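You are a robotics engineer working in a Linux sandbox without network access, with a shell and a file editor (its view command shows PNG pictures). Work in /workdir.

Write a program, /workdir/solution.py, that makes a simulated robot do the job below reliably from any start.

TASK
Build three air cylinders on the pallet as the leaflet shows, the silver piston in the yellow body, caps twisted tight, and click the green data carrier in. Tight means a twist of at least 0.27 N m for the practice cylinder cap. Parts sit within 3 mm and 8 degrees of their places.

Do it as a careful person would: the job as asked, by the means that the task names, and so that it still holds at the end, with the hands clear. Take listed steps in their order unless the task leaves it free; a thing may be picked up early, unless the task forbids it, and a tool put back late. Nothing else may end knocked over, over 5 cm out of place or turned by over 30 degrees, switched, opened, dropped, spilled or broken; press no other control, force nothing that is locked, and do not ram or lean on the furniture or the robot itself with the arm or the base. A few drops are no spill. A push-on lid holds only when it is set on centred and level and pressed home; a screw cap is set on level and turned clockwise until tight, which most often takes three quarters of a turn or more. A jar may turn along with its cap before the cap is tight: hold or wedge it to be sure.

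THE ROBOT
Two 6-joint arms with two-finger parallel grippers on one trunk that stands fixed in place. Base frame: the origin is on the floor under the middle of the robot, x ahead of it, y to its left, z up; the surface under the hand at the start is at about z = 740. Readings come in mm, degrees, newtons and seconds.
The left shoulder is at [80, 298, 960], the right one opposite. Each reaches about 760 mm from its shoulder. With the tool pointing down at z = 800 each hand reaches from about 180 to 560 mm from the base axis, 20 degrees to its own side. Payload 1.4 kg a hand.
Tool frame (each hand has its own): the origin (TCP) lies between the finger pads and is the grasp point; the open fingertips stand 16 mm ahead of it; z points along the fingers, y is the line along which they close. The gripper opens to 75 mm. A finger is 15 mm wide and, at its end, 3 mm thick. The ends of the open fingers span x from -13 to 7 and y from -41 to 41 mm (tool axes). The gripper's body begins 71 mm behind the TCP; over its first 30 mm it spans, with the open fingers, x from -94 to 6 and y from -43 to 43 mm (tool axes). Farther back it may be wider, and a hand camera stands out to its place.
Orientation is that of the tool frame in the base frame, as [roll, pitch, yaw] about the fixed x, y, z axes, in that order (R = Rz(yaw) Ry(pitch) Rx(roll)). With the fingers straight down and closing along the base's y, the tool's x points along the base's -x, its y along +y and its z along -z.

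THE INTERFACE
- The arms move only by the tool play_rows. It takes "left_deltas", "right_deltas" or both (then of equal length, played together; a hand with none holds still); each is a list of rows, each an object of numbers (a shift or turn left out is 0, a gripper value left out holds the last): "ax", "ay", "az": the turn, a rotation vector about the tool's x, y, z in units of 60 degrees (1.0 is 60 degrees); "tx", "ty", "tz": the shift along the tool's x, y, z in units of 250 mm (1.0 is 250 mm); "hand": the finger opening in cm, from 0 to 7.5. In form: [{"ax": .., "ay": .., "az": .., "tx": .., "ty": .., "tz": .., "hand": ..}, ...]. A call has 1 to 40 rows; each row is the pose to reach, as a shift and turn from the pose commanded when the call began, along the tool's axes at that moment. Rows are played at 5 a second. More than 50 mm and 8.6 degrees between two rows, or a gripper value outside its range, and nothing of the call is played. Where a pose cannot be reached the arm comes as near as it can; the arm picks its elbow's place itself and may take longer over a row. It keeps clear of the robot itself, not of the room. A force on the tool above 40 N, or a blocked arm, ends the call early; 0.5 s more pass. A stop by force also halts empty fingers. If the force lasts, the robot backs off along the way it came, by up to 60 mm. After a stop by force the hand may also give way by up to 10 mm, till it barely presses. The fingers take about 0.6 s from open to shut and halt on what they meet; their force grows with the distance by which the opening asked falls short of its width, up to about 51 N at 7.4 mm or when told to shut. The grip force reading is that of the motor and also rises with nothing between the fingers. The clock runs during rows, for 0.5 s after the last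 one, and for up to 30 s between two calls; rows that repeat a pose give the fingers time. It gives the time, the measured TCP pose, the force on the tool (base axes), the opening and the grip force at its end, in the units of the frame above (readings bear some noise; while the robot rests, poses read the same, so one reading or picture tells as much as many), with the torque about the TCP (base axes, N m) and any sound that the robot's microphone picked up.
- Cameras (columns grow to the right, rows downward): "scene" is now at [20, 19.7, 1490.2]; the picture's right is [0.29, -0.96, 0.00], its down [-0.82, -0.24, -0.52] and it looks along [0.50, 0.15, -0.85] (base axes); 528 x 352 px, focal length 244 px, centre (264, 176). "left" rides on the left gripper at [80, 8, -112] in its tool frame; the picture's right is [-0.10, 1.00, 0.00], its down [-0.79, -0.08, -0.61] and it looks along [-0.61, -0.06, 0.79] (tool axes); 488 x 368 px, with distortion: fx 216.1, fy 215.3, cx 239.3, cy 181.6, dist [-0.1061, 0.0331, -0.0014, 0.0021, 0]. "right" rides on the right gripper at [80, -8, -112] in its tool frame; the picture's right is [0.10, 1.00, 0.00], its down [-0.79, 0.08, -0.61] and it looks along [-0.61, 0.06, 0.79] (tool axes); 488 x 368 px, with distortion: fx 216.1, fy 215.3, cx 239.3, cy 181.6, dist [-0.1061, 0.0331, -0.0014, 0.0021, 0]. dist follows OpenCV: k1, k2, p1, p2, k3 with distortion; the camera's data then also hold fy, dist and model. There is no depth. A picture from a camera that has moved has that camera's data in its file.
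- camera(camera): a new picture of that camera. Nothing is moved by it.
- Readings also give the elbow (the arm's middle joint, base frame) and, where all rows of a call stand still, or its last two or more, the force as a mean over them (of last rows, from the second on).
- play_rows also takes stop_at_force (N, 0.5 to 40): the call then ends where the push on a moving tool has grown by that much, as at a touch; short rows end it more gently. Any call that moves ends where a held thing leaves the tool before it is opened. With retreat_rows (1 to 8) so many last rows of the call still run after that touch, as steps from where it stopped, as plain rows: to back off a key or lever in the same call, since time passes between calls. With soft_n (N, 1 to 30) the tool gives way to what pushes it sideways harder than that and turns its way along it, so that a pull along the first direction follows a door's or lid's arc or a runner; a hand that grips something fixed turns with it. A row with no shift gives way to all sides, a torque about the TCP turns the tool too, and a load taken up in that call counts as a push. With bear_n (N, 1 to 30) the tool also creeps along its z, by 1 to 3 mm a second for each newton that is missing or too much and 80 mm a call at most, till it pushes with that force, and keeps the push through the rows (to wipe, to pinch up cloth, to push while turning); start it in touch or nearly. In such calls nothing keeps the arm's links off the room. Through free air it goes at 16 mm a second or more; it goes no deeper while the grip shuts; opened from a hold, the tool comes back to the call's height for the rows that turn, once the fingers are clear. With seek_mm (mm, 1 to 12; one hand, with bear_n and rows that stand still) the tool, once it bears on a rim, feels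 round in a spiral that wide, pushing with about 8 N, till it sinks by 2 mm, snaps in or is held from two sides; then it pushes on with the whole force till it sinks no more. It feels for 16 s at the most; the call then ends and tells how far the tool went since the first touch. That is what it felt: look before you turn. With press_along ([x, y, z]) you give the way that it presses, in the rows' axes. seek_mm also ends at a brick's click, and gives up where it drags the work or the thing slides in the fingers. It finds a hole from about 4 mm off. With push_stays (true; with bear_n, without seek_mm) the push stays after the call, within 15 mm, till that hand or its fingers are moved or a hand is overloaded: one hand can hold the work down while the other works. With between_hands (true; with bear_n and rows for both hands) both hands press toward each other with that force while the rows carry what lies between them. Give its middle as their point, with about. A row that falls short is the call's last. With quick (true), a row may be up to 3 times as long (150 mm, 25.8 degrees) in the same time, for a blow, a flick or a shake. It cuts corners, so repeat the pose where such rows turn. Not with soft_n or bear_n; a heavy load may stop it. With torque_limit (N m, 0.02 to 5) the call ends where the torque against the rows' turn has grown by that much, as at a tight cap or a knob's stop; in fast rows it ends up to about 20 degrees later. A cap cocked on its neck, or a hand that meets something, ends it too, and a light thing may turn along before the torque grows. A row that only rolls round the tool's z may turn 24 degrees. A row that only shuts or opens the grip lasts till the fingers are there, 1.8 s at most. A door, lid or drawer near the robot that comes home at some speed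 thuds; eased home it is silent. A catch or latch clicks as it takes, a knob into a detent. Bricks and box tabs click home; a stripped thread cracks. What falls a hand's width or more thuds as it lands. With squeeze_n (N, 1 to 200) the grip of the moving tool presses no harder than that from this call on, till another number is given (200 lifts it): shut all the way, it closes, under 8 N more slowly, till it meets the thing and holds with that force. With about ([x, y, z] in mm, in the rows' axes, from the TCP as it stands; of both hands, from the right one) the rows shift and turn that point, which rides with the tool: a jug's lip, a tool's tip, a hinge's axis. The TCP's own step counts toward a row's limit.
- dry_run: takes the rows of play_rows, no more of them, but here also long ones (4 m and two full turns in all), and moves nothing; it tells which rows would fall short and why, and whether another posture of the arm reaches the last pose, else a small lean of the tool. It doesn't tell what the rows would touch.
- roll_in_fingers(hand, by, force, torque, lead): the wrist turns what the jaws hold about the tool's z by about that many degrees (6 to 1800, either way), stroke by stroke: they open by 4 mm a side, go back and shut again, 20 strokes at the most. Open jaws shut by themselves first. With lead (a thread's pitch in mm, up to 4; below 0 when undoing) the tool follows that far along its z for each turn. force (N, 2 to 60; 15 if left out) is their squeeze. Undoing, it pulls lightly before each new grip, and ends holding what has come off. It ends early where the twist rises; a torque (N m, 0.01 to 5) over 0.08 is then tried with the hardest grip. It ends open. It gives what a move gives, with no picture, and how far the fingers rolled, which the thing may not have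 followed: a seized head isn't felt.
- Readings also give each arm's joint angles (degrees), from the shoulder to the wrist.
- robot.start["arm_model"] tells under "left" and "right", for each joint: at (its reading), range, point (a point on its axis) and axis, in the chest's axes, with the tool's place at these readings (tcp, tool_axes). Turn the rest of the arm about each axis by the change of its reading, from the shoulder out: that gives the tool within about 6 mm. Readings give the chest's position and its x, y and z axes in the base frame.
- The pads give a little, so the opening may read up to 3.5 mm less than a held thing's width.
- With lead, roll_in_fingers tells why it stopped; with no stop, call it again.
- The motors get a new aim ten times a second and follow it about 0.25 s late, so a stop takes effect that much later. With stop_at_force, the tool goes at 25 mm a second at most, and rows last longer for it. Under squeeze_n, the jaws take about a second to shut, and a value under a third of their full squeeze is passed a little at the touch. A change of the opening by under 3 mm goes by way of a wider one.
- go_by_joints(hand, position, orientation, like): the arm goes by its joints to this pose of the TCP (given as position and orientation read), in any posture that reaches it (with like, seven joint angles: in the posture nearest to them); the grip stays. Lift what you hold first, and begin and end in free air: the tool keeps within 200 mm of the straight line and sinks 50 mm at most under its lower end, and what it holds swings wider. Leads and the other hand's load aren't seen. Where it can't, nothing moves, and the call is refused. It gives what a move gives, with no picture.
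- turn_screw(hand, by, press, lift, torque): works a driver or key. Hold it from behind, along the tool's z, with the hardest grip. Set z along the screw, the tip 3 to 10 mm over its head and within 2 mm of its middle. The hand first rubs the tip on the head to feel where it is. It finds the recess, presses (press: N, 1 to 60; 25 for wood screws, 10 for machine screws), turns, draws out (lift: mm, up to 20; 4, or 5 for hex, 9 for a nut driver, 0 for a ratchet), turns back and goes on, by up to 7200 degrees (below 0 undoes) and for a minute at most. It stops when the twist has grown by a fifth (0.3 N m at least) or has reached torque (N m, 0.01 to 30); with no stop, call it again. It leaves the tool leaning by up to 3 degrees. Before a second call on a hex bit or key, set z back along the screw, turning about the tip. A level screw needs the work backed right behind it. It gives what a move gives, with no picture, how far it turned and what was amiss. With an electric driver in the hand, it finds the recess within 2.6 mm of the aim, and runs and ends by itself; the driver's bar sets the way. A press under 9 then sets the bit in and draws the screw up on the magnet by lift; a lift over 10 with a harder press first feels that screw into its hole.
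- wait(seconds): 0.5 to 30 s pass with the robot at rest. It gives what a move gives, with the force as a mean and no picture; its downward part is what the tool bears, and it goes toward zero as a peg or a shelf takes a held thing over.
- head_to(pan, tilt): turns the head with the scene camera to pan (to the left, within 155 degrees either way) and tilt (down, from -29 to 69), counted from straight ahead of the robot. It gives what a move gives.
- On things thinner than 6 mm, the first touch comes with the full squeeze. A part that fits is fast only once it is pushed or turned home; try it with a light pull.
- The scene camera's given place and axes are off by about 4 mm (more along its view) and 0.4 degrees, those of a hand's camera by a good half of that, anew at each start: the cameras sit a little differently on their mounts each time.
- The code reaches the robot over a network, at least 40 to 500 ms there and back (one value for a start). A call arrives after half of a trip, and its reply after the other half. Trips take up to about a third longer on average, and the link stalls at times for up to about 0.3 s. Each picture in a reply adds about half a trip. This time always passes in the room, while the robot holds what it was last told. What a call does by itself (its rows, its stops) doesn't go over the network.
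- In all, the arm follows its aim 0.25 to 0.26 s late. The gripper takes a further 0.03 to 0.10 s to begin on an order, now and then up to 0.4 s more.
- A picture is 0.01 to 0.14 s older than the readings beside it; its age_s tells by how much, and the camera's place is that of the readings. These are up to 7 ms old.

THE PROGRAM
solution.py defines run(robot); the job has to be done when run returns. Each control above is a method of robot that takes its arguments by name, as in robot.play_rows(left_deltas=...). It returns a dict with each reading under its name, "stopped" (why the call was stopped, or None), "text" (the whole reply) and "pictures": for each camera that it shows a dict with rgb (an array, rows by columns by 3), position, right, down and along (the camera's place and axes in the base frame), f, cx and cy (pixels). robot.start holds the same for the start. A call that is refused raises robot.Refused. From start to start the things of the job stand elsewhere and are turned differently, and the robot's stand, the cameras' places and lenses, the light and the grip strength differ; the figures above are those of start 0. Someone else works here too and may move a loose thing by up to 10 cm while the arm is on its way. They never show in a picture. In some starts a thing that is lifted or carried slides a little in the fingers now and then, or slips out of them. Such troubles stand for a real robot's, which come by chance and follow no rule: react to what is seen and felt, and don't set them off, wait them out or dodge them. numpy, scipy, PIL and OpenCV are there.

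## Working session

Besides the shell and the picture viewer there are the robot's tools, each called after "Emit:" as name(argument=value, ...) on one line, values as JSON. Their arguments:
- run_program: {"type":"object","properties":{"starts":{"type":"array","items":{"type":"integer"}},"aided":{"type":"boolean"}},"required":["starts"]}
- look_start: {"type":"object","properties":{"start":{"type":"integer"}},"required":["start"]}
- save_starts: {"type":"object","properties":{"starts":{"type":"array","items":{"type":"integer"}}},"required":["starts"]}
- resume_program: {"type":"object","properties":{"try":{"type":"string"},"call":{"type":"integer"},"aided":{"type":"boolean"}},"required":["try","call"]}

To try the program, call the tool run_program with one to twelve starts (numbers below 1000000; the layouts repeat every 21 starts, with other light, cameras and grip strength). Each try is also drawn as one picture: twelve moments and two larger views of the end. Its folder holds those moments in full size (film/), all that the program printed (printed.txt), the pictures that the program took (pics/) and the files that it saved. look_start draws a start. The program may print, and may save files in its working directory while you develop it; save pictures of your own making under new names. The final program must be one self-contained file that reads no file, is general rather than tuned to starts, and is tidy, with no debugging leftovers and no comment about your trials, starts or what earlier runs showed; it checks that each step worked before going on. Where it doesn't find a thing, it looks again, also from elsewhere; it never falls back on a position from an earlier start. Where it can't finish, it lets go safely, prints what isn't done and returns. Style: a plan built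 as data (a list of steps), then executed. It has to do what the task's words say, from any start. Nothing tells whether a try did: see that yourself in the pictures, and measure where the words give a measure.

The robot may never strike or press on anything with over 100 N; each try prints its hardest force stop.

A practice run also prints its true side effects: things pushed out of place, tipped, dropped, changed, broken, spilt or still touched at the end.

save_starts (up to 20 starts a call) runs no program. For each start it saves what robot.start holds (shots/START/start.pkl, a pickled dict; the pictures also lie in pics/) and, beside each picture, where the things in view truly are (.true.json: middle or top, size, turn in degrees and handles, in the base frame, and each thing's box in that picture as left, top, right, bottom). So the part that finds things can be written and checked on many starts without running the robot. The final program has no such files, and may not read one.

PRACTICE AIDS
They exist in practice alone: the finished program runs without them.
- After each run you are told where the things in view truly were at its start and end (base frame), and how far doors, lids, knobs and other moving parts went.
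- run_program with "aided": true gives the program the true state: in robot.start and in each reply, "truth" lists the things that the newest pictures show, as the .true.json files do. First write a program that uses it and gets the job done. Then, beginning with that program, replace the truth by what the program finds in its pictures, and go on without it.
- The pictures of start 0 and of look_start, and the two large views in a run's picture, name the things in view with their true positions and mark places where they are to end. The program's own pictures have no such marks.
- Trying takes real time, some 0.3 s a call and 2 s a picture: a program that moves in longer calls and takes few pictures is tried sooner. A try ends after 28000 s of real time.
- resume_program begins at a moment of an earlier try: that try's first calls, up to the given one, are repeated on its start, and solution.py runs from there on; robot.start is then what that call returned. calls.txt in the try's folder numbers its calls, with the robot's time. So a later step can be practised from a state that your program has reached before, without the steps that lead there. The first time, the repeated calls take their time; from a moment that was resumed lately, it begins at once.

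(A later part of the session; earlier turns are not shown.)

```bash
cd /workdir; cat src/a_base.py src/b_arm.py
```

```text
"""Builds three air cylinders on the pallet and clicks the data carrier in.

Lengths are in mm and angles in radians unless a name says otherwise. One Gaussian belief holds
the errors of both arms and of the cameras together with the pose of every thing; each picture
sharpens it by fitting the things' edges. The job itself is the list PLAN at the end of the file.
"""
from contextlib import suppress
from dataclasses import dataclass, field, replace

import cv2
import numpy as np
from scipy.spatial.transform import Rotation

DEG = np.pi / 180
UP = np.array([0.0, 0.0, 1.0])
TABLE = 740.0


class Trouble(Exception):
    """A step did not work out."""


# ---------------------------------------------------------------- geometry

def rot(vector):
    return Rotation.from_rotvec(vector).as_matrix()


def turn_of(matrix):
    return Rotation.from_matrix(matrix).as_rotvec()


def norm(v):
    return np.sqrt(np.einsum("...i,...i", v, v))


def unit(v):
    v = np.asarray(v, float)
    return v / (norm(v)[..., None] + 1e-12)


def wrap(angle):
    return (angle + np.pi) % (2 * np.pi) - np.pi


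def lean_of(axis):
    """The angle between an axis and the vertical."""
    return np.arccos(np.clip(axis[2], -1, 1))


def stands(axes):
    return lean_of(axes[:, 2]) < 40 * DEG


def turn_between(a, b):
    """The shortest rotation that takes direction a to direction b."""
    cross = np.cross(a, b)
    return rot(unit(cross) * np.arctan2(norm(cross), a @ b))


def tool_axes(yaw, tilt):
    """Fingers down and closing across the heading yaw; tilt swings their tips along it."""
    return rot(UP * yaw) @ rot([0, -tilt, 0]) @ np.diag([-1.0, 1.0, -1.0])


def carried(twists, arm):
    """Twists (6 x n: shift, turn) taken about a point that lies arm away."""
    return np.vstack([twists[:3] + np.cross(twists[3:].T, arm).T, twists[3:]])


def turned(axes, twists):
    return np.vstack([axes @ twists[:3], axes @ twists[3:]])


class Belief:
    """A Gaussian over named blocks of unknowns."""

    def __init__(self):
        self.mean, self.cov, self.place = np.zeros(0), np.zeros((0, 0)), {}

    def __getitem__(self, key):
        return self.mean[self.place[key]]

    def put(self, key, mean, sigma):
        """Starts a block afresh; sigma is a list of deviations or a covariance."""
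        if key not in self.place:
            self.place[key] = slice(len(self.mean), len(self.mean) + len(mean))
            self.mean, self.cov = np.pad(self.mean, (0, len(mean))), np.pad(self.cov, (0, len(mean)))
        self.fade(key, 0.0, sigma)
        self.mean[self.place[key]] = mean

    def fade(self, key, keep, sigma):
        """Lets a block forget: keep is the share of it that stays."""
        at = self.place[key]
        self.mean[at] *= keep
        self.cov[at] *= keep
        self.cov[:, at] *= keep
        self.loosen(key, sigma, 1 - keep ** 2)

    def loosen(self, key, sigma, share=1.0):
        at, sigma = self.place[key], np.asarray(sigma, float)
        self.cov[at, at] += share * (sigma if sigma.ndim == 2 else np.diag(sigma ** 2))

    def derive(self, key, mean, slopes):
        """Makes a block a linear function of what is believed now."""
        at, cross = self.place[key], slopes @ self.cov
        own = cross @ slopes.T
        self.cov[at], self.cov[:, at] = cross, cross.T
        self.cov[at, at] = own
        self.mean[at] = mean

    def slopes(self, parts):
        """One matrix over all unknowns from the matrices of single blocks."""
        matrix = np.zeros((len(next(iter(parts.values()))), len(self.mean)))
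        for key, part in parts.items():
            matrix[:, self.place[key]] += part
        return matrix

    def spread(self, slopes):
        return slopes @ self.cov @ slopes.T

    def learn(self, slopes, miss, noise):
        """Takes in that slopes @ (truth - mean) was measured as miss, with covariance noise."""
        gain = self.cov @ slopes.T @ np.linalg.inv(self.spread(slopes) + noise)
        self.mean += gain @ miss
        self.cov -= gain @ slopes @ self.cov
        self.cov = (self.cov + self.cov.T) / 2


# ---------------------------------------------------------------- the arms

JOINTS = [0, 1, 3, 4, 5, 6]
TIP = np.array([0.0, 0.0, 17.0])
MIDDLE = np.array([0, 40, 80, 60, 90, 0]) * DEG
FRICTION = np.array([[0.40, 1.55, 0.60, 1.15, 1.0, 0.85], [0.40, 1.85, 1.20, 1.15, 1.0, 0.85]]) * DEG
STIFFNESS = np.array([80, 80, 80, 10, 10, 10]) * 1000.0
PLAY = 0.12 * DEG
LEAD = 9 * DEG
# The elbow is kept bent by this much: nearer to straight, small moves of the tool take large ones of the joints.
BENT = 31 * DEG
FINE, RUN_UP = [1, 3, 4], np.array([0, 0.8, 0, 1.5, 1.5, 0]) * DEG
WIND_UP = np.array([4, 12, 6, 4, 4, 6])
# How the true joint angles differ from their readings: offset, scale, sag and wind-up.
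JOINT_ERROR = np.array([[0, 0, 0, 0, 0, 0], [0, 0, 0, 0, 0, 0], [0, 0, 0, 0.4, 0.2, 0],
                        [-0.14, -0.04, -0.02, -0.03, -0.11, -0.06]])
JOINT_DOUBT = np.array([[1.5, 1.2, 1.5, 1.8, 1.8, 2.0], [1.4, 1.2, 0.8, 0.7, 0.6, 0.3], [0, 0.1, 0.1, 0.4, 0.3, 0],
                        [0.03] * 6])
# Errors of the build: the mounting's shift and lean, link lengths, skew of the axes.
BUILD_DOUBT = np.r_[6, 6, 3, 0.9 * DEG, 0.9 * DEG, [2.5] * 3, [1.5] * 3, [0.2 * DEG] * 10]
WOBBLE = np.r_[np.array([0.05, 0.06, 0.08, 0.08, 0.08, 0.08]) * DEG, 0.6, 0.6, 0.6]
MOUNT_DOUBT = np.r_[2.3, 2.0, 2.3, [0.25 * DEG] * 3]


class Arm:
    """One arm: its kinematics, what is believed of its errors, and moves that allow for friction."""

    def __init__(self, robot, belief, name):
        self.robot, self.belief, self.name = robot, belief, name
        self.side = 1 if name == "left" else -1
        model, chest = robot.start["arm_model"][name], np.array(robot.start["chest position"])
        self.zero = np.array(model["at"])[JOINTS] * DEG
        self.limits = np.array(model["range"])[JOINTS] * DEG
        self.points, self.axes = np.array(model["point"])[JOINTS] + chest, unit(np.array(model["axis"])[JOINTS])
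        self.tool = np.array(model["tcp"]) + chest, rot(turn_of(np.array(model["tool_axes"]).T))
        belief.put((name, "joints"), JOINT_ERROR.ravel(), JOINT_DOUBT.ravel())
        for key, doubt in (("build", BUILD_DOUBT), ("wobble", WOBBLE), ("mount", MOUNT_DOUBT)):
            belief.put((name, key), 0 * doubt, doubt)
        self.q, self.slack, self.lag = self.zero, np.zeros(6), FRICTION.copy()
        self.overrun, self.reading, self.partner = np.full(6, 0.12 * DEG), None, None
        self.take(robot.start)
        self.aim, self.held, self.adrift, self.parked = self.q, None, False, False
        place, axes = self.chain(self.q)[:2]
        eye, sight = camera_pose(robot.start["pictures"][name])
        self.mount = axes.T @ (eye - place), axes.T @ sight

    # -- kinematics

    def chain(self, q):
        """The tool's place and axes, and each joint's point and axis, at joint angles q."""
        turns = rot(self.axes * (q - self.zero)[:, None])
        axes, shift, points, directions = np.eye(3), np.zeros(3), [], []
        for point, axis, turn in zip(self.points, self.axes, turns):
            points.append(axes @ point + shift)
            directions.append(axes @ axis)
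            axes, shift = axes @ turn, shift + axes @ (point - turn @ point)
        return axes @ self.tool[0] + shift, axes @ self.tool[1], np.array(points), np.array(directions)

    def jacobian(self, q):
        place, axes, points, directions = self.chain(q)
        return place, axes, np.vstack([np.cross(directions, place - points).T, directions.T])

    def solve(self, place, axes, seed=None, bent=BENT):
        """Joint angles for a pose of the model's tool, and whether they reach it."""
        q = self.facing(place) if seed is None else seed
        weight = np.r_[1, 1, 1, 200, 200, 200]
        for _ in range(14):
            at, now, slopes = self.jacobian(q)
            miss, slopes = np.r_[place - at, turn_of(axes @ now.T)] * weight, slopes * weight[:, None]
            if norm(miss) < 0.02:
                break
            matrix, pull = slopes.T @ slopes + 9 * np.eye(6), slopes.T @ miss
            if q[2] + np.linalg.solve(matrix, pull)[2] < bent:
                matrix[2], pull[2] = np.eye(6)[2], bent - q[2]
            step = np.linalg.solve(matrix, pull)
            q = np.clip(q + step * min(1, 0.4 / abs(step).max()), *self.limits.T)
        return q, norm(miss) < 0.5

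    def heading(self, place):
        """The direction from the shoulder to a place."""
        return np.arctan2(*(place[:2] - self.points[0, :2])[::-1])

    def strain(self, q):
        """How awkward readings are: the elbow nearly straight, or shoulder and wrist moving the fingertips alike.
        It is endless near the ends of the joints' ranges."""
        _, axes, slopes = self.jacobian(q)
        freedom = abs(np.linalg.det(unit(carried(slopes, axes @ TIP)[:3, FINE].T)))
        if q[2] < BENT + 3 * DEG or freedom < 0.25 or (abs(q[:, None] - self.limits) < 5 * DEG).any():
            return np.inf
        return max(62 * DEG - q[2], 0) / (8 * DEG) + 8 * max(0.65 - freedom, 0)

    def facing(self, place):
        return MIDDLE + np.r_[self.heading(place) * self.axes[0, 2], np.zeros(5)]

    def true_pose(self, q=None, with_slopes=False):
        """Where the tool is believed truly to be at readings q, and how that hangs on the belief."""
        here = q is None
        q = self.q if here else q
        place, _, points, directions = self.chain(q)
        masses = [1.2, 0.9, 0.4, 0.4, 0.8]
        centres = [points[1:3].mean(0), points[2:4].mean(0), points[3], points[4], 0.6 * points[5] + 0.4 * place]
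        borne = np.array([[1, 1, 1, 1, 1]] * 2 + [[0, 1, 1, 1, 1], [0, 0, 0, 1, 1]] + [[0, 0, 0, 0, 1]] * 2) * masses
        weight = (np.cross(borne @ centres - borne.sum(1)[:, None] * points, -9.81e-3 * UP) * directions).sum(1)
        causes = np.array([np.ones(6), q - MIDDLE, weight, here * np.clip((self.aim - q) / DEG, -WIND_UP, WIND_UP)]) * DEG
        wobble, joints = self.belief[self.name, "wobble"], self.belief[self.name, "joints"].reshape(4, 6)
        error = (causes * joints).sum(0) + wobble[:6]
        error[0] -= PLAY * self.slack[0]
        place, axes, points, directions = self.chain(q + error)
        shifts = np.vstack([np.eye(3), unit(np.diff(points, axis=0)[1:4]), directions[4],
                            np.cross(directions[4], directions[3]), np.cross(directions[4], directions[5])])
        across = unit(np.cross(directions[1:], np.diff(points, axis=0)))
        skews = np.vstack([np.eye(3)[:2], across, np.cross(across, directions[1:])])
        pivots = np.vstack([points[[0, 0]], points[1:], points[1:]])
        shifts, skews = np.hstack([shifts, 0 * shifts]), np.hstack([np.cross(skews, place - pivots), skews])
        build = np.vstack([shifts[:3], skews[:2], shifts[3:], skews[2:]]).T
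        twist = build @ self.belief[self.name, "build"]
        pose = place + twist[:3] + wobble[6:], rot(twist[3:]) @ axes
        if not with_slopes:
            return pose
        moves = np.vstack([np.cross(directions, place - points).T, directions.T])
        return pose + (self.belief.slopes({(self.name, "joints"): np.hstack([moves * cause for cause in causes]),
                                           (self.name, "build"): build,
                                           (self.name, "wobble"): np.hstack([moves, np.eye(6, 3)])}),)

    def joints_for(self, place, axes, seed=None):
        """The readings at which the tool truly has this pose, and whether the arm reaches it."""
        q = self.solve(place, axes, seed)[0] if seed is None else seed
        for _ in range(3):
            (true_place, true_axes), (model_place, model_axes) = self.true_pose(q), self.chain(q)[:2]
            q, reached = self.solve(place - true_place + model_place, axes @ true_axes.T @ model_axes, q)
        return q, reached

    def doubt(self, share):
        """Takes back a share of what was learnt about the arm's errors."""
        self.belief.loosen((self.name, "joints"), JOINT_DOUBT.ravel(), share)
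        self.belief.loosen((self.name, "build"), BUILD_DOUBT, share)

    # -- readings

    def moved_to(self, q):
        step = q - self.q
        self.slack = np.clip(self.slack + step / PLAY, -1, 1)
        self.belief.fade((self.name, "wobble"), np.exp(-np.sqrt(norm(step) / 2)), WOBBLE)
        self.q = q

    def take(self, reply):
        reading = [list(reply[self.name + key]) for key in ("_position", "_orientation", "_joint angles")]
        if reading != self.reading:
            axes = Rotation.from_euler("xyz", reading[1], degrees=True).as_matrix()
            self.moved_to(self.solve(np.array(reading[0]), axes, np.array(reading[2])[JOINTS] * DEG, 0)[0])
        self.reading, self.width = reading, reply[self.name + "_gripper_width"]
        self.moment = np.array(reply[self.name + "_moment"])

    def call(self, control, **arguments):
        try:
            reply = getattr(self.robot, control)(**arguments)
        except self.robot.Refused as refusal:
            raise Trouble(f"the {self.name} arm refuses: {refusal}") from refusal
        self.take(reply)
        self.partner.take(reply)
        return reply

    def take_camera(self, picture):
        """Follows an arm that has crept on between its last reading and a picture."""
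        (eye, sight), (place, axes) = camera_pose(picture), self.chain(self.q)[:2]
        if norm(place + axes @ self.mount[0] - eye) > 0.7:
            axes = sight @ self.mount[1].T
            self.moved_to(self.solve(eye - axes @ self.mount[0], axes, self.q, 0)[0])

    # -- moving

    def rows(self, aims):
        """The commanded joint angles aims with their poses, filled in so that no step is too long."""
        poses = [self.chain(self.aim)[:2] + (self.aim,)]
        for aim in aims:
            count, longest = 0, 1.0
            while longest >= 1:
                count = int(count * longest) + 1
                steps = [self.chain(q)[:2] + (q,) for q in np.linspace(poses[-1][2], aim, count + 1)]
                longest = max(max(norm(b[0] - a[0]) / 48, norm(turn_of(b[1] @ a[1].T)) / (8.3 * DEG), abs(b[2] - a[2])[2] / (6 * DEG))
                              for a, b in zip(steps, steps[1:]))
            poses += steps[1:]
        return poses[1:]

    def play(self, aims, opening=None, **options):
        """Commands a series of joint angles."""
        poses = self.rows([np.clip(aim, *self.limits.T) for aim in aims])
        self.parked = False
        for first in range(0, len(poses), 40):
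            origin, frame = self.chain(self.aim)[:2]
            rows = [dict(zip(("tx", "ty", "tz", "ax", "ay", "az"),
                             np.r_[frame.T @ (place - origin) / 250, turn_of(frame.T @ axes) / (60 * DEG)].tolist()))
                    for place, axes, _ in poses[first:first + 40]]
            if opening is not None:
                rows = [dict(row, hand=float(opening) / 10) for row in rows]
            reply = self.call("play_rows", **{self.name + "_deltas": rows}, **options)
            self.aim = poses[first:first + 40][-1][2]
            if reply["stopped"]:
                self.aim, self.adrift = self.q, True
                raise Trouble(f"the {self.name} arm {reply['stopped']}")
        return reply

    def pulling(self, direction):
        """How far the command must lead each joint to move it in the given direction, or to rest it."""
        return (self.lag[0] - self.lag[1]) / 2 + direction * self.lag.mean(0)

    def follow(self, path, opening=None, load=None, extra=0.0, **options):
        """Moves through a series of readings, leading each joint by its friction (and by extra) and pressing
        with load, a force and a torque. Moves through free air teach the friction."""
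        turning, way, aims = self.q, np.zeros(6), []
        for last, q in zip([self.q] + path, path):
            before, way = way, np.where(abs(q - last) > 1e-5, np.sign(q - last), way)
            turning = np.where(way == before, turning, last)
            bearing = 0 if load is None else load @ self.jacobian(q)[2] / STIFFNESS
            aims.append(q + self.pulling(way) + way * extra + bearing)
        reply = self.play(aims + aims[-1:], opening, **options)
        if load is None:
            moved = way * (self.q - turning) > 0.1 * DEG
            for row, sign in enumerate((1, -1)):
                seen = np.clip(sign * (self.aim - self.q), FRICTION[row] * 0.3, FRICTION[row] * 1.7 + 0.2 * DEG)
                self.lag[row] += 0.25 * (moved & (way == sign)) * (seen - self.lag[row])
        return reply

    def line(self, place, axes, step=30.0):
        """Readings along the straight way from the tool's true pose to another."""
        origin, frame = self.true_pose(self.q)
        turn = turn_of(axes @ frame.T)
        count = int(max(norm(place - origin) / step, norm(turn) / (6 * DEG))) + 1
        path = [self.q]
        for share in np.arange(1, count + 1) / count:
            path.append(self.joints_for(origin + (place - origin) * share, rot(turn * share) @ frame, path[-1])[0])
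        return path[1:]

    def go(self, place, axes, opening=None, step=30.0):
        return self.follow(self.line(place, axes, step), opening)

    def swing(self, goal, opening=None):
        """Goes to readings by the joints, but does not let the tool sag on the way. Small errors in the
        command add up from call to call, so it is then given anew."""
        heights, path = (self.chain(self.q)[0][2], self.chain(goal)[0][2]), []
        for share in np.linspace(0, 1, int(abs(goal - self.q).max() / (15 * DEG)) + 2)[1:-1]:
            q = self.q + (goal - self.q) * share
            place, axes = self.chain(q)[:2]
            path.append(self.solve(np.r_[place[:2], max(place[2], np.interp(share, (0, 1), heights))], axes, q)[0])
        self.follow(path + [goal], opening)
        with suppress(Trouble):
            self.jump(self.aim)

    def shift(self, by, step=10.0):
        place, axes = self.true_pose(self.q)
        return self.go(place + by, axes, step=step)

    def slopes_at(self, point):
        """How a point of the tool shifts with each joint."""
        _, axes, slopes = self.jacobian(self.q)
        return carried(slopes, axes @ point)[:3]

    def at(self, point):
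        place, axes = self.true_pose(self.q)
        return place + axes @ point

    def press(self, point, force):
        """Bears down with a point of the tool."""
        rise = self.slopes_at(point)[2]
        lead = np.clip(self.pulling(np.sign(-rise)) * (abs(rise) > 30) - force * rise / STIFFNESS, -LEAD, LEAD)
        return self.play([self.q + lead] * 3)

    def dip(self, point):
        """The step of the shoulder alone that lowers a point of the tool by 1 mm, and the point's shift."""
        slope = self.slopes_at(point)[:, 1]
        return -np.eye(6)[1] / slope[2], -slope / slope[2]

    def sink(self, point, depth, pace=3.0, **options):
        """Lowers a point of the tool by a short way, slowly, along the shoulder's arc."""
        step, count = self.dip(point)[0] * depth, int(abs(depth) / pace) + 1
        return self.follow([self.q + step * share for share in np.arange(1, count + 1) / count], **options)

    def nudge(self, step, way):
        """Moves joints by small steps. They stick and slip, so each takes a run-up and arrives going its way."""
        goal, way = self.q + step, way * (step != 0)
        rest, lead = goal + self.pulling(0), way * FRICTION.mean(0)
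        self.play([rest - lead - way * RUN_UP] + [rest + lead - way * self.overrun] * 2)
        self.overrun = np.clip(self.overrun + 0.4 * way * (self.q - goal), -0.6 * DEG, 0.8 * DEG)

    def trim(self, point, target, above=0.0, across=0.5, height=1.5):
        """Brings a point of the tool to where sinking by above takes it to a target close by, with the shoulder
        and the wrist. Returns how far it would then miss the target sideways."""
        for attempt in range(13):
            slopes, step = self.slopes_at(point), -above * self.dip(point)[0]
            step[FINE] += np.linalg.solve(slopes[:, FINE], target - self.at(point))
            misses = abs(step) * norm(slopes.T)
            off = misses > np.where(np.arange(6) == 1, height, across) * (1 + attempt / 12)
            if attempt == 12 or not off.any():
                return norm(misses[3:])
            self.nudge(step * off, np.where(slopes[2] > 40, -1, 1))

    def jump(self, q):
        """Goes by the joints, which also makes the command known."""
        place, axes = self.chain(q)[:2]
        angles = Rotation.from_matrix(axes).as_euler("xyz", degrees=True)
        self.call("go_by_joints", hand=self.name, position=place.tolist(), orientation=angles.tolist(),
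                  like=np.insert(q / DEG, 2, 0).tolist())
        self.aim, self.adrift = q, False

    def grip(self, opening, squeeze=200):
        """Sets the fingers and gives them time."""
        return self.play([self.aim] * 2, opening, squeeze_n=squeeze)
```

```bash
cd /workdir; cat src/f_world.py src/g_ways.py
```

```text
# ---------------------------------------------------------------- what is where

GREY_PARTS = "spring", "silver piston"
KIT = {"red body": 1, "yellow body": 1, "carrier": 1, "cap": 3, "black piston": 2, "white body": 1, "spring": 3, "silver piston": 1}


class World:
    """The robot's arms and all that it has seen."""

    def __init__(self, robot):
        self.robot, self.belief = robot, Belief()
        self.belief.put("scene", np.zeros(6), np.r_[4, 4, 4, [0.4 * DEG] * 3])
        self.arms = [Arm(robot, self.belief, name) for name in ("left", "right")]
        self.arms[0].partner, self.arms[1].partner = self.arms[::-1]
        self.fixtures = [Thing(self.belief, name) for name in ("leaflet", "pallet", "piston board", "shell board")]
        self.pallet, self.parts, self.left, self.letdowns = self.fixtures[1], [], dict(KIT), []
        for arm in self.arms:
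            view, fingers = View(robot.start["pictures"][arm.name], self.belief, arm), Fingers(arm)
            view.hidden[:] = 0
            fit = match(view, fingers)
            if fit and fit.quality > 0.4:
                adopt(view, fingers, fit)

    @property
    def things(self):
        return [thing for thing in self.fixtures + self.parts if thing.known]

    def loose(self, *names):
        """The parts of some kinds that are neither held nor in their places, the surest first."""
        parts = [part for part in self.parts if part.known and not part.holder and part.seat is None]
        parts = [part for part in parts if part.name in names or not names]
        return sorted(parts, key=lambda part: (self.failures(part), not part.handled, -part.sightings))

    def failures(self, part):
        """How often it has failed to take such a part from where this one is."""
        return sum(name == part.name and norm(place - part.middle()) < 20 for name, place in self.letdowns)

    def use_up(self, name):
        self.left[name] -= 1
        for part in self.loose(name) if self.left[name] == 0 else ():
            part.name, part.known = "spring", name == "silver piston"

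    def cover(self, view, things, margin):
        return sum((widened(outline(view, thing), margin) for thing in things), np.zeros(view.hidden.shape, np.uint8))

    # -- things that are known

    def track(self, view, thing, quality=0.42):
        """Fits a thing where it is believed to be, and tells whether it is there."""
        fit = match(view, thing, self.things)
        there = bool(fit and fit.quality > quality and fit.surprise < 25)
        if there:
            adopt(view, thing, fit)
        return there

    def in_view(self, view, thing):
        """Whether most of a thing would show in a picture."""
        place, axes, _ = view.relative(thing)
        return len(visible_edges(view, thing, place, axes, self.things).points) > 0.6 * len(thing.shape.edges(-place @ axes).points)

    def track_held(self, view, part):
        """Follows a part that may have slid in the fingers, most likely downward. One coil of a spring looks like the next."""
        firm = match(view, part, self.things)
        if part.name != "spring" and (firm is None or firm.quality < 0.6 or firm.surprise > 12):
            before, down = self.belief.cov.copy(), np.r_[part.holder.true_pose()[1][2], 0, 0, 0]
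            self.belief.loosen(part, np.diag([2, 0.2, 2, 0, 4 * DEG, 0]) ** 2 + 16 * np.outer(down, down))
            slid = match(view, part, self.things)
            if slid and slid.quality > 0.65 and slid.surprise < 12 and (not firm or firm.surprise > 12 or slid.evidence > 1.4 * firm.evidence):
                adopt(view, part, slid)
                return
            self.belief.cov = before
        if firm and firm.quality > 0.55 and firm.surprise < 12:
            adopt(view, part, firm)

    def track_plates(self, view):
        for plate in self.fixtures[1:]:
            if plate.known and (view.arm is None or norm(view.relative(plate)[0]) < 520):
                fit = match(view, plate, self.things)
                if fit and fit.count > 40 and fit.quality > 0.5 + 10 / fit.count and fit.surprise < 30:
                    adopt(view, plate, fit)
                elif fit and fit.count > 70 and view.arm and view.arm.partner.parked:
                    self.find_fixture(view, plate)

    def look(self, arm, at_load=True):
        """A new picture from a hand's camera, which first shows where the hand and its load are."""
        picture = self.robot.camera(camera=arm.name)["pictures"][arm.name]
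        arm.take_camera(picture)
        view = View(picture, self.belief, arm)
        if arm.held and at_load:
            self.track_held(view, arm.held)
        self.track_plates(view)
        return view

    # -- things that are not

    def find_fixture(self, view, thing):
        """Searches the whole picture for a big thing; it stays as it was unless the find is clear."""
        others = [other for other in self.things if other is not thing and (other.seat is None or thing is not self.pallet)]
        trial, fits, doubt = self.spare(thing.name), [], 4 if isinstance(thing.shape, Plate) else 16
        for place, axes in likely_poses(view, thing.shape, self.cover(view, others, 2)):
            axes = facing_caps(view, thing.shape, place, axes)
            trial.put(place, axes, [doubt, doubt, 0, 0, 0, 2 * DEG])
            fit = match(view, trial, others)
            if fit and fit.count > 90:
                fits.append((fit.quality * fit.count ** 0.25, place, axes, fit))
        trial.known = False
        fits.sort(key=lambda entry: -entry[0])
        if fits and fits[0][3].quality > 0.55:
            merit, place, axes, fit = fits[0]
            if not any(entry[0] > 0.92 * merit and entry[2][:, 0] @ axes[:, 0] < 0.5 for entry in fits):
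                if thing.known and view.arm:
                    view.arm.doubt(0.02)
                thing.put(place, axes, [40, 40, 0.05, 0, 0, 20 * DEG])
                adopt(view, thing, fit)
                for part in self.parts:
                    if part.known and part.seat is not None and not part.holder and thing is self.pallet:
                        part.put(*self.on_pallet(part.seat), [1.5, 1.5, 0.3, 0, 0, 0])

    def on_pallet(self, seat):
        place, axes = self.pallet.pose()
        return place + axes @ seat, axes

    def spare(self, name):
        """A fresh thing, in the room of a forgotten one if there is any."""
        part = next((part for part in self.parts if not part.known), None)
        if part is None:
            self.parts.append(Thing(self.belief, name))
            return self.parts[-1]
        part.__init__(self.belief, name)
        return part

    def support(self, place, name):
        """The height on which a part rests at a place, and the doubt about it."""
        for plate in self.fixtures[1:]:
            origin, axes = plate.pose()
            spot = ((place - origin) @ axes)[:2]
            if plate.known and (abs(spot) < plate.shape.half).all():
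                if name == "cap" and any(norm(spot - peg) < 20 for peg in plate.shape.pegs):
                    return TABLE + PEG_TOP - 4, 0.5
                if any(norm(spot - pocket[:2]) < pocket[2] - SHAPES[name].radius + 10 for pocket in plate.shape.pockets):
                    return TABLE + plate.shape.top - 3.5, 2.0
                return TABLE + plate.shape.top, 0.5
        return TABLE, 0.05

    def rest(self, part, view, pixel, axis):
        """Puts a part where a pixel of its middle shows it, resting with its axis in a given direction."""
        eye, ray = view.pose()[0], view.ray(pixel)
        axes = turn_between(UP, axis) if axis[2] > -0.9 else np.diag([1.0, -1, -1])
        middle = axis * part.shape.top / 2
        height = middle[2] - (part.shape.hull @ axes[2]).min()

        def place_on(level):
            return eye + ray * (level + height - eye[2]) / ray[2]
        for guess in (22, 11, 0) if part.name == "cap" else (0, 11, 22):
            level, doubt = self.support(place_on(TABLE + guess), part.name)
            if abs(level - TABLE - guess) < 7:
                break
        part.put(place_on(level) - middle, axes, [4, 4, doubt, 0, 0, 8 * DEG * norm(axis[:2])])

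    def settle(self, part, view, pixel, things):
        """Finds out where and how a part rests that shows at a pixel; tells how well it fits."""
        def tried(axis):
            self.rest(part, view, pixel, axis)
            fit = match(view, part, others)
            if fit is None:
                return 0, pixel, axis
            place, axes, _ = view.relative(part)
            middle = place + fit.twist[:3] + rot(fit.twist[3:]) @ axes[:, 2] * part.shape.top / 2
            return fit.quality * (1 - 0.004 * fit.surprise), view.pixels(middle) if fit.quality > 0.45 else pixel, axis

        others = [thing for thing in things if thing.sightings > 2 or thing.handled or thing in self.fixtures]
        best = tried(([UP] + LYING)[np.argmax(part.coils)] if part.name == "spring" else UP)
        if best[0] < 0.55 and part.name != "spring" and norm(view.relative(part)[0]) < 240:
            droop = UP * (-0.26 if "piston" in part.name else 0)
            other = max((tried(unit(axis + droop)) for axis in LYING[::2]), key=lambda entry: entry[0])
            best = other if other[0] > best[0] + 0.15 else best
        self.rest(part, view, *best[1:])
        return best[0]

    def busy(self, view):
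        """The pixels in which the plates have edges of their own."""
        mask = np.zeros(view.hidden.shape, np.uint8)
        for plate in self.fixtures[1:]:
            if plate.known:
                shape = plate.shape
                face = np.array([(x * (shape.half[0] - 16), y * (shape.half[1] - 16), shape.top) for x in (-1, 1) for y in (-1, 1)])
                mask |= widened(outline(view, plate), 3) & ~outline(view, plate, face)
                marks = [ring(np.array([x, y, shape.top]), r + 3, 16, 1, GREY).points for x, y, r in shape.pockets]
                marks += [np.vstack([ring(np.r_[peg, z], PEG_RADIUS + 5, 12, 1, GREY).points for z in (shape.top, PEG_TOP)])
                          for peg in shape.pegs]
                if shape.label:
                    marks.append(np.array([(x, y, shape.top) for x in shape.label[:2] for y in shape.label[2:]]))
                for points in marks:
                    mask |= widened(outline(view, plate, points), 3)
        return mask

    def sight(self, view, name, pixel, merit, shine, unseen):
        """Takes in that a part may show at a pixel. Returns the part, new or one of the unseen, if it fits."""
        trial = self.spare(name)
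        self.rest(trial, view, pixel, UP)
        weight = (250 / norm(trial.middle() - view.pose()[0])) ** 2
        kin = [part for part in unseen if part.name in (GREY_PARTS if name == "spring" else (name,))
               and norm(part.middle() - trial.middle()) < 10 + 0.8 * part.shape.radius]
        part = kin[0] if kin else trial
        if name == "spring":
            trial.shine = part.shine + weight * np.clip(shine, -1.5, 1.5)
            trial.coils = part.coils + weight * coil_merits(view, trial.middle())
            trial.name = GREY_PARTS[int(trial.shine > 0 and self.left["silver piston"] > 0)]
        quality = self.settle(trial, view, pixel, [thing for thing in self.things if thing is not part])
        trial.known = False
        if quality < (0.35 if name in HUES else 0.45 if name == "spring" else 0.55):
            return None
        part.name, part.shine, part.coils = trial.name, trial.shine, trial.coils
        part.sightings += 1.5 * weight * min(merit, 2) * quality ** 2 * (1 if name == "spring" or stands(trial.axes) else 0.4)
        part.put(*trial.pose(), self.belief.spread(trial.local_pose()[2]))
        return part

    def observe(self, view):
        """Brings what is known of the loose things in line with a picture; returns the parts seen in it."""
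        for thing in self.fixtures[1 if view.arm else 0:]:
            if not thing.known:
                self.find_fixture(view, thing)
        if view.arm is None:
            return []
        taken = [thing for thing in self.things if thing.holder or thing.seat is not None or thing.name == "leaflet"]
        spotter, unseen, seen = Spotter(view, self.cover(view, taken, 5), self.busy(view)), self.loose(), []
        for name in (name for name, count in self.left.items() if count and name != "silver piston"):
            for spot in spotter.spots(name):
                part = self.sight(view, name, *spot, unseen)
                if part:
                    seen.append(part)
                    unseen = [other for other in unseen if other is not part]
                    spotter.account_for(widened(outline(view, part), 5))
        blind = view.hidden + self.cover(view, taken + seen, 0)
        for part in unseen:
            mask, weight = outline(view, part), (250 / norm(part.middle() - view.pose()[0])) ** 2
            twins = [other for other in seen if norm(part.middle() - other.middle()) < 0.8 * (part.shape.radius + other.shape.radius)]
            if any(other.name == part.name or other.sightings > part.sightings for other in twins):
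                part.known = False
            elif mask.any() and weight > 0.4:
                self.belief.loosen(part, [1, 1, 0, 0, 0, 0])
                if part.sure and self.track(view, part, 0.6):
                    seen.append(part)
                elif blind[mask > 0].mean() < 0.1:
                    part.sightings = min(part.sightings, 2.5) - 1.2 * weight
                    part.known = part.sightings > 0
        return seen

    def start_afresh(self):
        """Forgets the loose things and much of what was learnt about the arms."""
        for thing in self.loose() + self.fixtures:
            thing.known = False
        for arm in self.arms:
            arm.doubt(0.3)


# ---------------------------------------------------------------- ways to hold a part

TILTS = np.arange(-10, 51, 5) * DEG
OFFSETS = np.arange(-90, 91, 15) * DEG
TILT_RANGE = -30 * DEG, 45 * DEG
RIGHTS_ITSELF = 28 * DEG


def hand_points(opening):
    """Points on the fingers, the gripper's body and the camera, and the room that each wants."""
    sections = [(17, -6, 6, 3), (7, -13, 8, 3.5), (-5, -20, 9, 4), (-22, -32, 10, 9.5), (-40, -45, 11, 15), (-66, -62, 12, 22)]
    fingers = [(x, side * (opening / 2 + y), z) for z, back, front, thickness in sections
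               for x in np.linspace(back, front, 4) for y in (0, thickness) for side in (1, -1)]
    blocks = [(x, y, z) for x, z, half in [(x, -71, 46) for x in range(-94, 13, 15)] + [(-94, -101, 46), (-94, -150, 50)]
              + [(45, -100, 37), (70, -100, 37), (97, -99, 37), (111, -117, 37)] for y in np.linspace(-half, half, 7)]
    return np.array(fingers + blocks), np.r_[np.zeros(len(fingers)), np.full(len(blocks), 7.0)]


def tip_for(shape, place, axes, tool):
    """Where the fingertips go to hold a part, standing or lying, when the tool has the given axes."""
    axis, along = axes[:, 2], tool[:, 2]
    middle = place + axis * shape.hold
    if stands(axes):
        return middle + 4 * (along - axis * (along @ axis))
    height = middle[2] - place[2] - (shape.hull @ axes[2]).min()
    return middle + along * min((height - 3.5 - 6 * norm(along[:2])) / -along[2], 7)


def upright_tilt(axis):
    """The tilt of the hand at which a part stands upright whose axis is given in the tool's axes."""
    return np.arctan2(-axis[0], -axis[2])


@dataclass
class Way:
    """How a hand comes to a part, how awkward that is, and whether the part can then go straight to its seat."""
    cost: float
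    arm: Arm
    yaw: float
    tilt: float
    opening: float
    through: bool = False

    @property
    def axes(self):
        return tool_axes(self.yaw, self.tilt)


def cheapest(ways):
    return min((way for way in ways if way and way.cost < np.inf), key=lambda way: way.cost, default=None)


def best_way(arm, part, tip_at, tilt, yaws, obstacles):
    """The best of some yaws for a hand whose tips are to be at tip_at(axes); None if none will do.
    The fingers open less where there is little room."""
    frames = np.array([tool_axes(yaw, tilt) for yaw in yaws])
    origins = np.array([tip_at(axes) - axes @ TIP for axes in frames])
    near = [thing for thing in obstacles if isinstance(thing.shape, Leaflet) or norm(thing.pose()[0] - origins[0]) < 320]
    for spare, least, extra in ((22, 2, 0), (11, -1, 6)):
        points, wanted = hand_points(part.shape.width + spare)
        points = points @ frames.transpose(0, 2, 1) + origins[:, None]
        room = (np.min([points[..., 2] - TABLE] + [thing.gap(points) for thing in near], axis=0) - wanted).min(1)
        costs = (abs(wrap(yaws - arm.heading(origins[0]))) / (40 * DEG) + np.maximum(10 - room, 0) / 2
                 + 0.3 * ((tilt - 8 * DEG) / (12 * DEG)) ** 2 + 0.5 * arm.parked + extra)
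        for best in [k for k in np.argsort(costs) if room[k] > least][:5]:
            q, reached = arm.solve(origins[best], frames[best])
            if reached and arm.strain(q) < np.inf:
                q, reached = arm.joints_for(origins[best], frames[best], q)
                if reached and arm.strain(q) < np.inf:
                    return Way(costs[best] + arm.strain(q), arm, yaws[best], tilt, part.shape.width + spare)
    return None


@dataclass
class Seat:
    """The place for a part's foot, in the axes of its host, with the opening's rim above it. The part is aimed
    from a height over the rim, off the middle by shift, and let go of at a depth under the rim. It leans toward
    the shoulder as it goes in: its low edge enters first, and the rim then guides the rest."""
    host: Thing
    spot: np.ndarray
    rim: float
    height: float
    depth: float
    lean: float
    shift: float

    def outward(self, arm):
        return unit((self.place() - arm.points[0]) * [1, 1, 0])

    def axis(self, arm):
        return UP * np.cos(self.lean) - self.outward(arm) * np.sin(self.lean)

    def place(self, above=0.0):
        place, axes = self.host.pose()
        return place + axes @ self.spot + above * UP


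class Planner:
    """Chooses arms, yaws and tilts that reach and keep clear of what the world holds."""

    def __init__(self, world):
        self.world = world

    def obstacles(self, *but):
        return [thing for thing in self.world.things if thing not in but and not thing.holder
                and (thing.sure or thing.sightings > 0.7)]

    def taking(self, arm, part, tilt):
        place, axes = part.pose()
        yaws = arm.heading(place) + OFFSETS if stands(axes) else np.arctan2(axes[1, 2], axes[0, 2]) + np.array([0, np.pi])
        return best_way(arm, part, lambda tool: tip_for(part.shape, place, axes, tool), tilt, yaws, self.obstacles(part))

    def putting(self, arm, part, tilt, seat):
        """The more the hand tilts, the less exactly its camera sees where a slim part's foot is."""
        place = seat.place(seat.rim - seat.depth)
        way = best_way(arm, part, lambda tool: tip_for(part.shape, place, np.eye(3), tool), tilt + seat.lean,
                       arm.heading(place) + OFFSETS, self.obstacles(part, seat.host))
        return way and replace(way, cost=way.cost + part.shape.slim * max(tilt / DEG - 18, 0) / 1.5)

    def setting_down(self, arm, part, tilt):
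        """A free spot on the table between the arms, and the way to it."""
        spots = np.mgrid[290:426:15, -180:181:20, TABLE:TABLE + 1].reshape(3, -1).T
        obstacles = self.obstacles(part)
        room = np.min([thing.gap(spots + 3 * UP) for thing in obstacles], axis=0) - part.shape.radius
        wish = (320, 120 * arm.side) if tilt < -15 * DEG else (360, 0)
        costs = np.maximum(55 - room, 0) * 5 + norm(spots[:, :2] - wish)
        for best in [k for k in np.argsort(costs) if room[k] > 20][:25]:
            way = best_way(arm, part, lambda tool: spots[best] + 8 * UP, tilt, arm.heading(spots[best]) + OFFSETS[4:-4], obstacles)
            if way:
                return spots[best], way
        raise Trouble("there is no free spot on the table")

    def toward(self, part, seat):
        """The way to take a part so that it can go straight to its seat, or else be stood up or handed on; or None."""
        arms, axes = self.world.arms, part.pose()[1]
        if stands(axes):
            ways = [way for arm in arms for tilt in TILTS if (way := self.taking(arm, part, tilt))]
            through = [replace(way, cost=way.cost + 0.7 * onward.cost - (30 if part.handled else 5), through=True)
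                       for way in ways if (onward := self.putting(way.arm, part, way.tilt, seat))]
            return cheapest(through + ways)
        ways = [way for arm in arms for tilt in np.arange(-30, 46, 5) * DEG if (way := self.taking(arm, part, tilt))]
        return cheapest(way for way in ways if self.rights(part, way.axes.T @ axes[:, 2])) or cheapest(ways)

    @staticmethod
    def rights(part, axis):
        """Whether a part held with this axis can be set down so that it comes to stand."""
        tilts = [upright_tilt(axis * sign) for sign in ((1, -1) if part.name == "spring" else (1,))]
        return any(abs(tilt - np.clip(tilt, *TILT_RANGE)) < RIGHTS_ITSELF for tilt in tilts)
```

```bash
cd /workdir; cat src/h_skills.py
```

```text
# ---------------------------------------------------------------- looking about, taking and putting

CLEAR = TABLE + 68
CRUISE = TABLE + 90
GENTLE, FIRM = 30, 200
# Radius, height and tilt of the poses from which a hand surveys the table.
LOOKOUTS = (350, 915, -12 * DEG), (510, 880, 18 * DEG)


class Hands:
    """What the two hands can do with single parts."""

    def __init__(self, world):
        self.world, self.planner = world, Planner(world)

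    # -- getting about

    @staticmethod
    def lowest(arm, place, axes):
        """The height of the lowest point of a hand and its load at a pose."""
        points = hand_points(arm.width)[0]
        if arm.held:
            foot, frame, _ = arm.held.local_pose()
            points = np.vstack([points, arm.held.shape.hull @ frame.T + foot])
        return place[2] + (points @ axes[2]).min()

    def raised(self, arm, place, axes, level):
        """A place that lies higher, and a little nearer to the shoulder, if the hand is under a level there."""
        rise = max(level - self.lowest(arm, place, axes), 0)
        return place + rise * UP - 0.3 * rise * unit((place - arm.points[0]) * [1, 1, 0])

    def rise(self, arm):
        place, axes = arm.true_pose(arm.q)
        if self.lowest(arm, place, axes) < CLEAR - 5:
            arm.shift((CLEAR - self.lowest(arm, place, axes)) * UP)
            place, axes = arm.true_pose(arm.q)
        if self.lowest(arm, place, axes) < CRUISE - 10:
            arm.go(self.raised(arm, place, axes, CRUISE), axes)

    def park(self, arm):
        if not arm.parked:
            self.rise(arm)
            arm.swing(arm.solve(np.array([230, 480 * arm.side, 960.0]), tool_axes(40 * DEG * arm.side, 0))[0])
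            arm.parked = True

    def travel(self, arm, place, axes, opening=None):
        """Takes a hand over everything to a pose in the clear; the other hand makes way."""
        self.park(arm.partner)
        here, frame = arm.true_pose(arm.q)
        if norm(here - place) > 40 or norm(turn_of(axes @ frame.T)) > 35 * DEG or self.lowest(arm, here, frame) < CLEAR - 8:
            self.rise(arm)
            arm.swing(arm.joints_for(self.raised(arm, place, axes, CRUISE), axes)[0], opening)
        arm.go(place, axes, opening)

    def recover(self):
        """After a trouble: gets the hands clear, and finds out whether they still hold their parts."""
        for arm in sorted(self.world.arms, key=lambda arm: arm.held is not None):
            try:
                if arm.held and arm.width < 4:
                    self.forget(arm.held)
                if not arm.held and not arm.parked:
                    arm.grip(min(arm.width + 14, 75))
                    arm.shift(-35 * arm.true_pose()[1][:, 2])
                self.rise(arm)
                if arm.adrift:
                    arm.jump(arm.q + arm.pulling(0))
            except Trouble as trouble:
                print("While getting clear,", trouble)

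    def empty(self, but=()):
        """Sets down what the hands hold."""
        for arm in self.world.arms:
            if arm.held and arm.held not in but:
                self.set_aside(arm.held)

    @staticmethod
    def forget(part):
        part.hand_to(None)
        part.known = False

    # -- looking

    def search(self, found, near=None):
        """Looks over the table, beginning near a place, until something is found."""
        lookouts = []
        for arm in self.world.arms:
            for (radius, height, tilt), sense in zip(LOOKOUTS, (1, -1)):
                for heading in np.array([35, 12, -12, -35]) * DEG * sense * arm.side:
                    out = np.array([np.cos(heading), np.sin(heading), 0])
                    place = arm.points[0] * [1, 1, 0] + radius * out + height * UP
                    lookouts.append((arm, place, tool_axes(heading, tilt), place + 70 * out))
        if near is not None:
            lookouts.sort(key=lambda lookout: norm((lookout[3] - near)[:2]) + 60 * lookout[0].parked)
        for arm, place, axes, _ in lookouts:
            if found():
                break
            self.travel(arm, place, axes, None if arm.held else 75)
            self.world.observe(self.world.look(arm))
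        return found()

    def survey(self):
        """Looks at the whole table, with the head and then with the hands."""
        for arm in self.world.arms:
            self.park(arm)
        self.world.robot.head_to(pan=8, tilt=60)
        view = View(self.world.robot.camera(camera="scene")["pictures"]["scene"], self.world.belief)
        self.world.observe(view)
        self.search(lambda: False)

    def see(self, arm, thing, at_load=True):
        """Takes a picture in which a thing has to show where it is believed."""
        if not self.world.track(self.world.look(arm, at_load), thing):
            raise Trouble(f"the {thing.name} is not where it was")

    def find_pallet(self):
        pallet = self.world.pallet
        near, pallet.known = pallet.pose()[0] if pallet.known else None, False
        if not self.search(lambda: pallet.known, near):
            self.survey()
        if not pallet.known:
            raise Trouble("the pallet is nowhere to be seen")

    def find(self, name, near):
        """The likeliest loose part of a kind. Springs and silver pistons look alike from afar."""
        def untried(*names):
            return [part for part in world.loose(*names) if (part.sightings > 0.6 or part.handled) and not world.failures(part)]

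        world = self.world
        if not self.search(lambda: untried(name), near) and name in GREY_PARTS:
            sign = 1 if name == "silver piston" else -1
            part = max((part for part in untried(*GREY_PARTS) if not part.handled), key=lambda part: sign * part.shine, default=None)
            if part:
                part.name, part.shine = name, sign * 99
        if not world.loose(name):
            raise Trouble(f"no {name} is to be seen")
        return (untried(name) or world.loose(name))[0]

    # -- taking

    def hover(self, part, way):
        """Takes the open hand over a part, high enough for its camera to see the part past other things."""
        place = tip_for(part.shape, *part.pose(), way.axes) - way.axes @ TIP + 40 * UP
        place += max(CLEAR - self.lowest(way.arm, place, way.axes), 0) * UP
        for _ in range(3):
            sight = np.linspace(part.middle() - 4 * UP, place + way.axes @ way.arm.mount[0], 40)
            place += 15 * UP * any(thing.gap(sight).min() < 3 for thing in self.planner.obstacles(part))
        self.travel(way.arm, place, way.axes, 75)

    def fetch(self, name, seat):
        """Finds a part, makes sure of it from close by, and takes it. If that grip will not do for its seat,
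        the part is set down within easy reach and taken again."""
        world, near = self.world, None
        for _ in range(9):
            part = self.find(name, near)
            way, near = self.planner.toward(part, seat), part.middle()
            if way is None:
                world.letdowns.append((name, near))
                continue
            self.hover(part, way)
            view = world.look(way.arm)
            if part not in world.observe(view):
                part.known = False
            elif part.name == name and norm(part.middle() - near) < 15:
                better = self.planner.toward(part, seat)
                if better and better.arm is way.arm:
                    world.track(view, part)
                    self.take(part, better)
                    if better.through:
                        return part
                    self.set_aside(part)
        raise Trouble(f"no {name} could be taken")

    def come_down(self, part, way):
        """Brings the open fingers down round a part. Something else may hide the part from the camera by then."""
        def tip():
            return tip_for(part.shape, *part.pose(), way.axes)

        def overlap():
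            place, axes = part.pose()
            return place[2] + (part.shape.hull @ axes[2]).max() - tip()[2]

        arm, world = way.arm, self.world
        arm.go(tip() + (overlap() + 9) * UP - way.axes @ TIP, way.axes, way.opening, step=15)
        view = world.look(arm)
        if not world.track(view, part) and world.in_view(view, part):
            raise Trouble(f"the {part.name} is not where it was")
        aside = way.axes[:, 1] * (way.axes[:, 1] @ arm.dip(TIP)[1]) * overlap() / 2
        arm.trim(TIP, tip() + aside, overlap() + 7, 1.5, 4)
        arm.sink(TIP, (arm.at(TIP) - tip())[2])
        for _ in range(2):
            world.track(world.look(arm), part)
            before = arm.q
            arm.trim(TIP, tip(), 0, 1.4, 1.4)
            if arm.q is before:
                break

    def close_on(self, arm, part, squeeze):
        """Grips a part, which comes to sit midway between the fingers."""
        arm.grip(0, squeeze)
        if not part.shape.width - 3.5 < arm.width < part.shape.width + 3:
            self.world.letdowns.append((part.name, part.middle()))
            if part.name in GREY_PARTS and 5 < arm.width < 22:
                part.handled, part.shine, part.name = (True, -99, GREY_PARTS[0]) if arm.width > 14 else (True, 99, GREY_PARTS[1])
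            raise Trouble(f"the fingers shut to {arm.width:.0f} mm, which is not the part's width")
        part.hand_to(arm)
        foot, axes, slopes = part.local_pose()
        middle, belief = axes[:, 2] * (part.shape.hold + 4), self.world.belief
        belief.loosen(part, [0.5, 2, 0.3, 2 * DEG, 1 * DEG, 3 * DEG * (not stands(part.pose()[1]))])
        belief.learn(np.vstack([carried(slopes, middle)[1], np.cross(axes[:, 2], [0, 1, 0]) @ slopes[3:]]),
                     -np.array([foot[1] + middle[1], axes[1, 2]]), np.diag([0.2, 0.5 * DEG]) ** 2)

    def take(self, part, way, squeeze=GENTLE):
        arm = way.arm
        self.hover(part, way)
        self.come_down(part, way)
        self.close_on(arm, part, squeeze)
        arm.shift(max(CLEAR - self.lowest(arm, *arm.true_pose()), 30) * UP)
        self.world.look(arm)

    # -- putting

    @staticmethod
    def open_on(arm, by=13):
        """Takes the push off the fingers and opens them a little."""
        arm.follow([arm.q])
        arm.held.hand_to(None)
        arm.grip(arm.width + by)

    def withdraw(self, arm):
        arm.shift(max(CLEAR - self.lowest(arm, *arm.true_pose()), 25) * UP)

    def let_go(self, arm):
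        self.open_on(arm)
        self.withdraw(arm)

    def set_aside(self, part):
        """Sets a held part on a free spot: upright if the hand can tilt so far, else lying along the arm."""
        arm, (foot, axes, _) = part.holder, part.local_pose()
        if part.name == "spring" and abs(upright_tilt(-axes[:, 2])) < abs(upright_tilt(axes[:, 2])):
            foot, axes = foot + axes[:, 2] * part.shape.top, axes @ np.diag([1.0, -1, -1])
            part.put(foot, axes, [0.5, 0.2, 0.5, 0.01, 0.03, 0.01])
        tilt = upright_tilt(axes[:, 2])
        upright = self.planner.rights(part, axes[:, 2])
        tilt = np.clip(tilt if upright else tilt - np.sign(tilt) * 90 * DEG, *TILT_RANGE)
        spot, way = self.planner.setting_down(arm, part, tilt)
        hull = (part.shape.hull @ axes.T + foot) @ way.axes.T
        place = spot - np.r_[hull.mean(0)[:2], hull[:, 2].min()]
        self.travel(arm, place + (CLEAR - TABLE) * UP, way.axes)
        self.world.observe(self.world.look(arm))
        if min(thing.gap(spot + 3 * UP) for thing in self.planner.obstacles(part)) < part.shape.radius + 8:
            raise Trouble("the spot is not free any more")
        arm.go(place + 8 * UP, way.axes, step=12)
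        self.world.look(arm)
        arm.sink(foot, self.lowest_of(part) - TABLE + 2.5, load=np.zeros(6))
        middle, axis = part.middle(), UP if upright else part.pose()[1][:, 2]
        self.let_go(arm)
        place = middle - axis * part.shape.top / 2
        part.put(np.r_[place[:2], TABLE] if upright else place, turn_between(UP, axis), [3, 3, 0.1, 0, 0, 0])
        part.coils, part.sightings = 0.0, 2.0

    @staticmethod
    def lowest_of(part):
        place, axes = part.pose()
        return place[2] + (part.shape.hull @ axes[2]).min()

    @staticmethod
    def over(part, target, yaw, axis=UP):
        """The tool's pose at which a held part has its foot at a target and points along an axis."""
        foot, axes, _ = part.local_pose()
        tool = tool_axes(yaw, 0)
        tool = turn_between(UP, axis) @ turn_between(tool @ axes[:, 2], UP) @ tool
        return target - tool @ foot, tool

    def way_to(self, part, seat):
        """The way in which the hand that holds a part brings it to a seat, or None."""
        tilt = upright_tilt(part.local_pose()[1][:, 2])
        return self.planner.putting(part.holder, part, tilt, seat) if -20 * DEG < tilt < 55 * DEG else None

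    def carry_to(self, part, seat):
        """Brings a held part high over its seat, which may have been moved. Returns the hand's yaw."""
        arm, world = part.holder, self.world
        for _ in range(4):
            way, target = self.way_to(part, seat), seat.place(seat.rim + 40)
            if way is None:
                raise Trouble("the seat is out of this hand's reach")
            self.travel(arm, *self.over(part, target, way.yaw, seat.axis(arm)))
            if not world.track(world.look(arm), seat.host):
                self.find_pallet()
            elif norm((seat.place() - target)[:2]) < 12:
                return way.yaw
        raise Trouble(f"the {seat.host.name} does not show")

    def aim(self, part, seat, yaw, shift):
        """Brings a held part to where sinking takes its foot through the opening, outward of the middle by shift."""
        def target():
            return seat.place(seat.rim) + shift * seat.outward(arm)

        arm = part.holder
        arm.go(*self.over(part, target() + (seat.height + 2) * UP, yaw, seat.axis(arm)), step=10)
        for attempt in range(4):
            self.see(arm, seat.host, at_load=not part.shape.slim)
            before = arm.q
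            miss = arm.trim(part.local_pose()[0], target(), seat.height, 0.45 + 0.15 * attempt, 2.2)
            if arm.q is before:
                break
        if miss > 1.5:
            raise Trouble(f"the {part.name} does not come over its seat")

    def lead_in(self, part, seat):
        """Lowers a held part's foot into the opening. In a deep bore, the height reached tells whether it is in,
        or else which of its edges has met something."""
        def height():
            return (part.pose()[0] - seat.place(seat.rim))[2]

        arm, yaw, shift = part.holder, self.carry_to(part, seat), seat.shift
        edge = part.shape.radius * np.sin(seat.lean)
        for _ in range(3):
            self.aim(part, seat, yaw, shift)
            for extra in (0.0, 0.5 * DEG):
                arm.sink(part.local_pose()[0], height() + seat.depth, load=np.zeros(6), extra=extra)
                if seat.rim < 10 or height() < -edge - 2:
                    return
                if height() > 0.5:
                    break
            shift += 1.1 if abs(height() - edge) < 1.7 else -1.1
        raise Trouble(f"the {part.name} does not go into the {seat.host.name}")

    def feel_over(self, arm, part, seat):
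        """Shuts the fingers just over a body, and then looks into its bore. A part that sticks out is pinched
        upright, from changing sides, till it drops in."""
        def tip():
            return seat.host.pose()[0] + (seat.host.shape.top + 6 + 6 * norm(tool[:2, 2])) * UP

        tool, unseen = arm.true_pose(arm.q)[1], 0
        for turn in np.array([45, -45, 0, 45, -45, 0]) * DEG:
            arm.go(tip() - tool @ TIP, tool, step=10)
            arm.trim(TIP, tip(), 0, 2, 1.5)
            arm.grip(0, 6)
            empty = arm.width < 3
            arm.grip(arm.width + 8)
            self.withdraw(arm)
            arm.grip(60)
            view = self.world.look(arm)
            if empty and self.world.track(view, seat.host) and in_bore(view, seat.host, part.name):
                return
            unseen += empty
            if unseen == 3:
                break
            yaws = arm.heading(tip()) + turn * np.array([1, 0.7, 0.4])
            way = cheapest(best_way(arm, part, lambda _: tip(), tilt, yaws[k:k + 1], self.planner.obstacles(part, seat.host))
                           for k in range(3) for tilt in TILTS[2::2])
            tool = way.axes if way else tool
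            self.travel(arm, tip() + 25 * UP - tool @ TIP, tool)
        raise Trouble(f"the {part.name} does not sit in the {seat.host.name}")

    def check_seated(self, arm, part, seat):
        """Looks whether a part that was let go of sits right. If not, it counts as loose again."""
        def supposing(place, sigma):
            part.put(place, np.eye(3), sigma)
            return match(view, part, world.things)

        view, world = self.world.look(arm), self.world
        world.track(view, seat.host)
        low = supposing(seat.place(), [0.6, 0.6, 0.4, 0.7 * DEG, 0.7 * DEG, 0])
        high = supposing(seat.place(0.7 * seat.rim), [2, 2, 0.25 * seat.rim + 1, 5 * DEG, 5 * DEG, 0])
        if high and high.quality > 0.55 and (low is None or low.surprise > 20 or high.evidence > 1.15 * low.evidence):
            adopt(view, part, high)
            place, axes = part.pose()
            if (place - seat.place())[2] > 2 or lean_of(axes[:, 2]) > 4 * DEG:
                part.sightings = 2.0
                raise Trouble(f"the {part.name} rests on the rim")
        part.put(seat.place(), np.eye(3), [0.6, 0.6, 0.2, 0, 0, 0])
        world.track(view, part)
```

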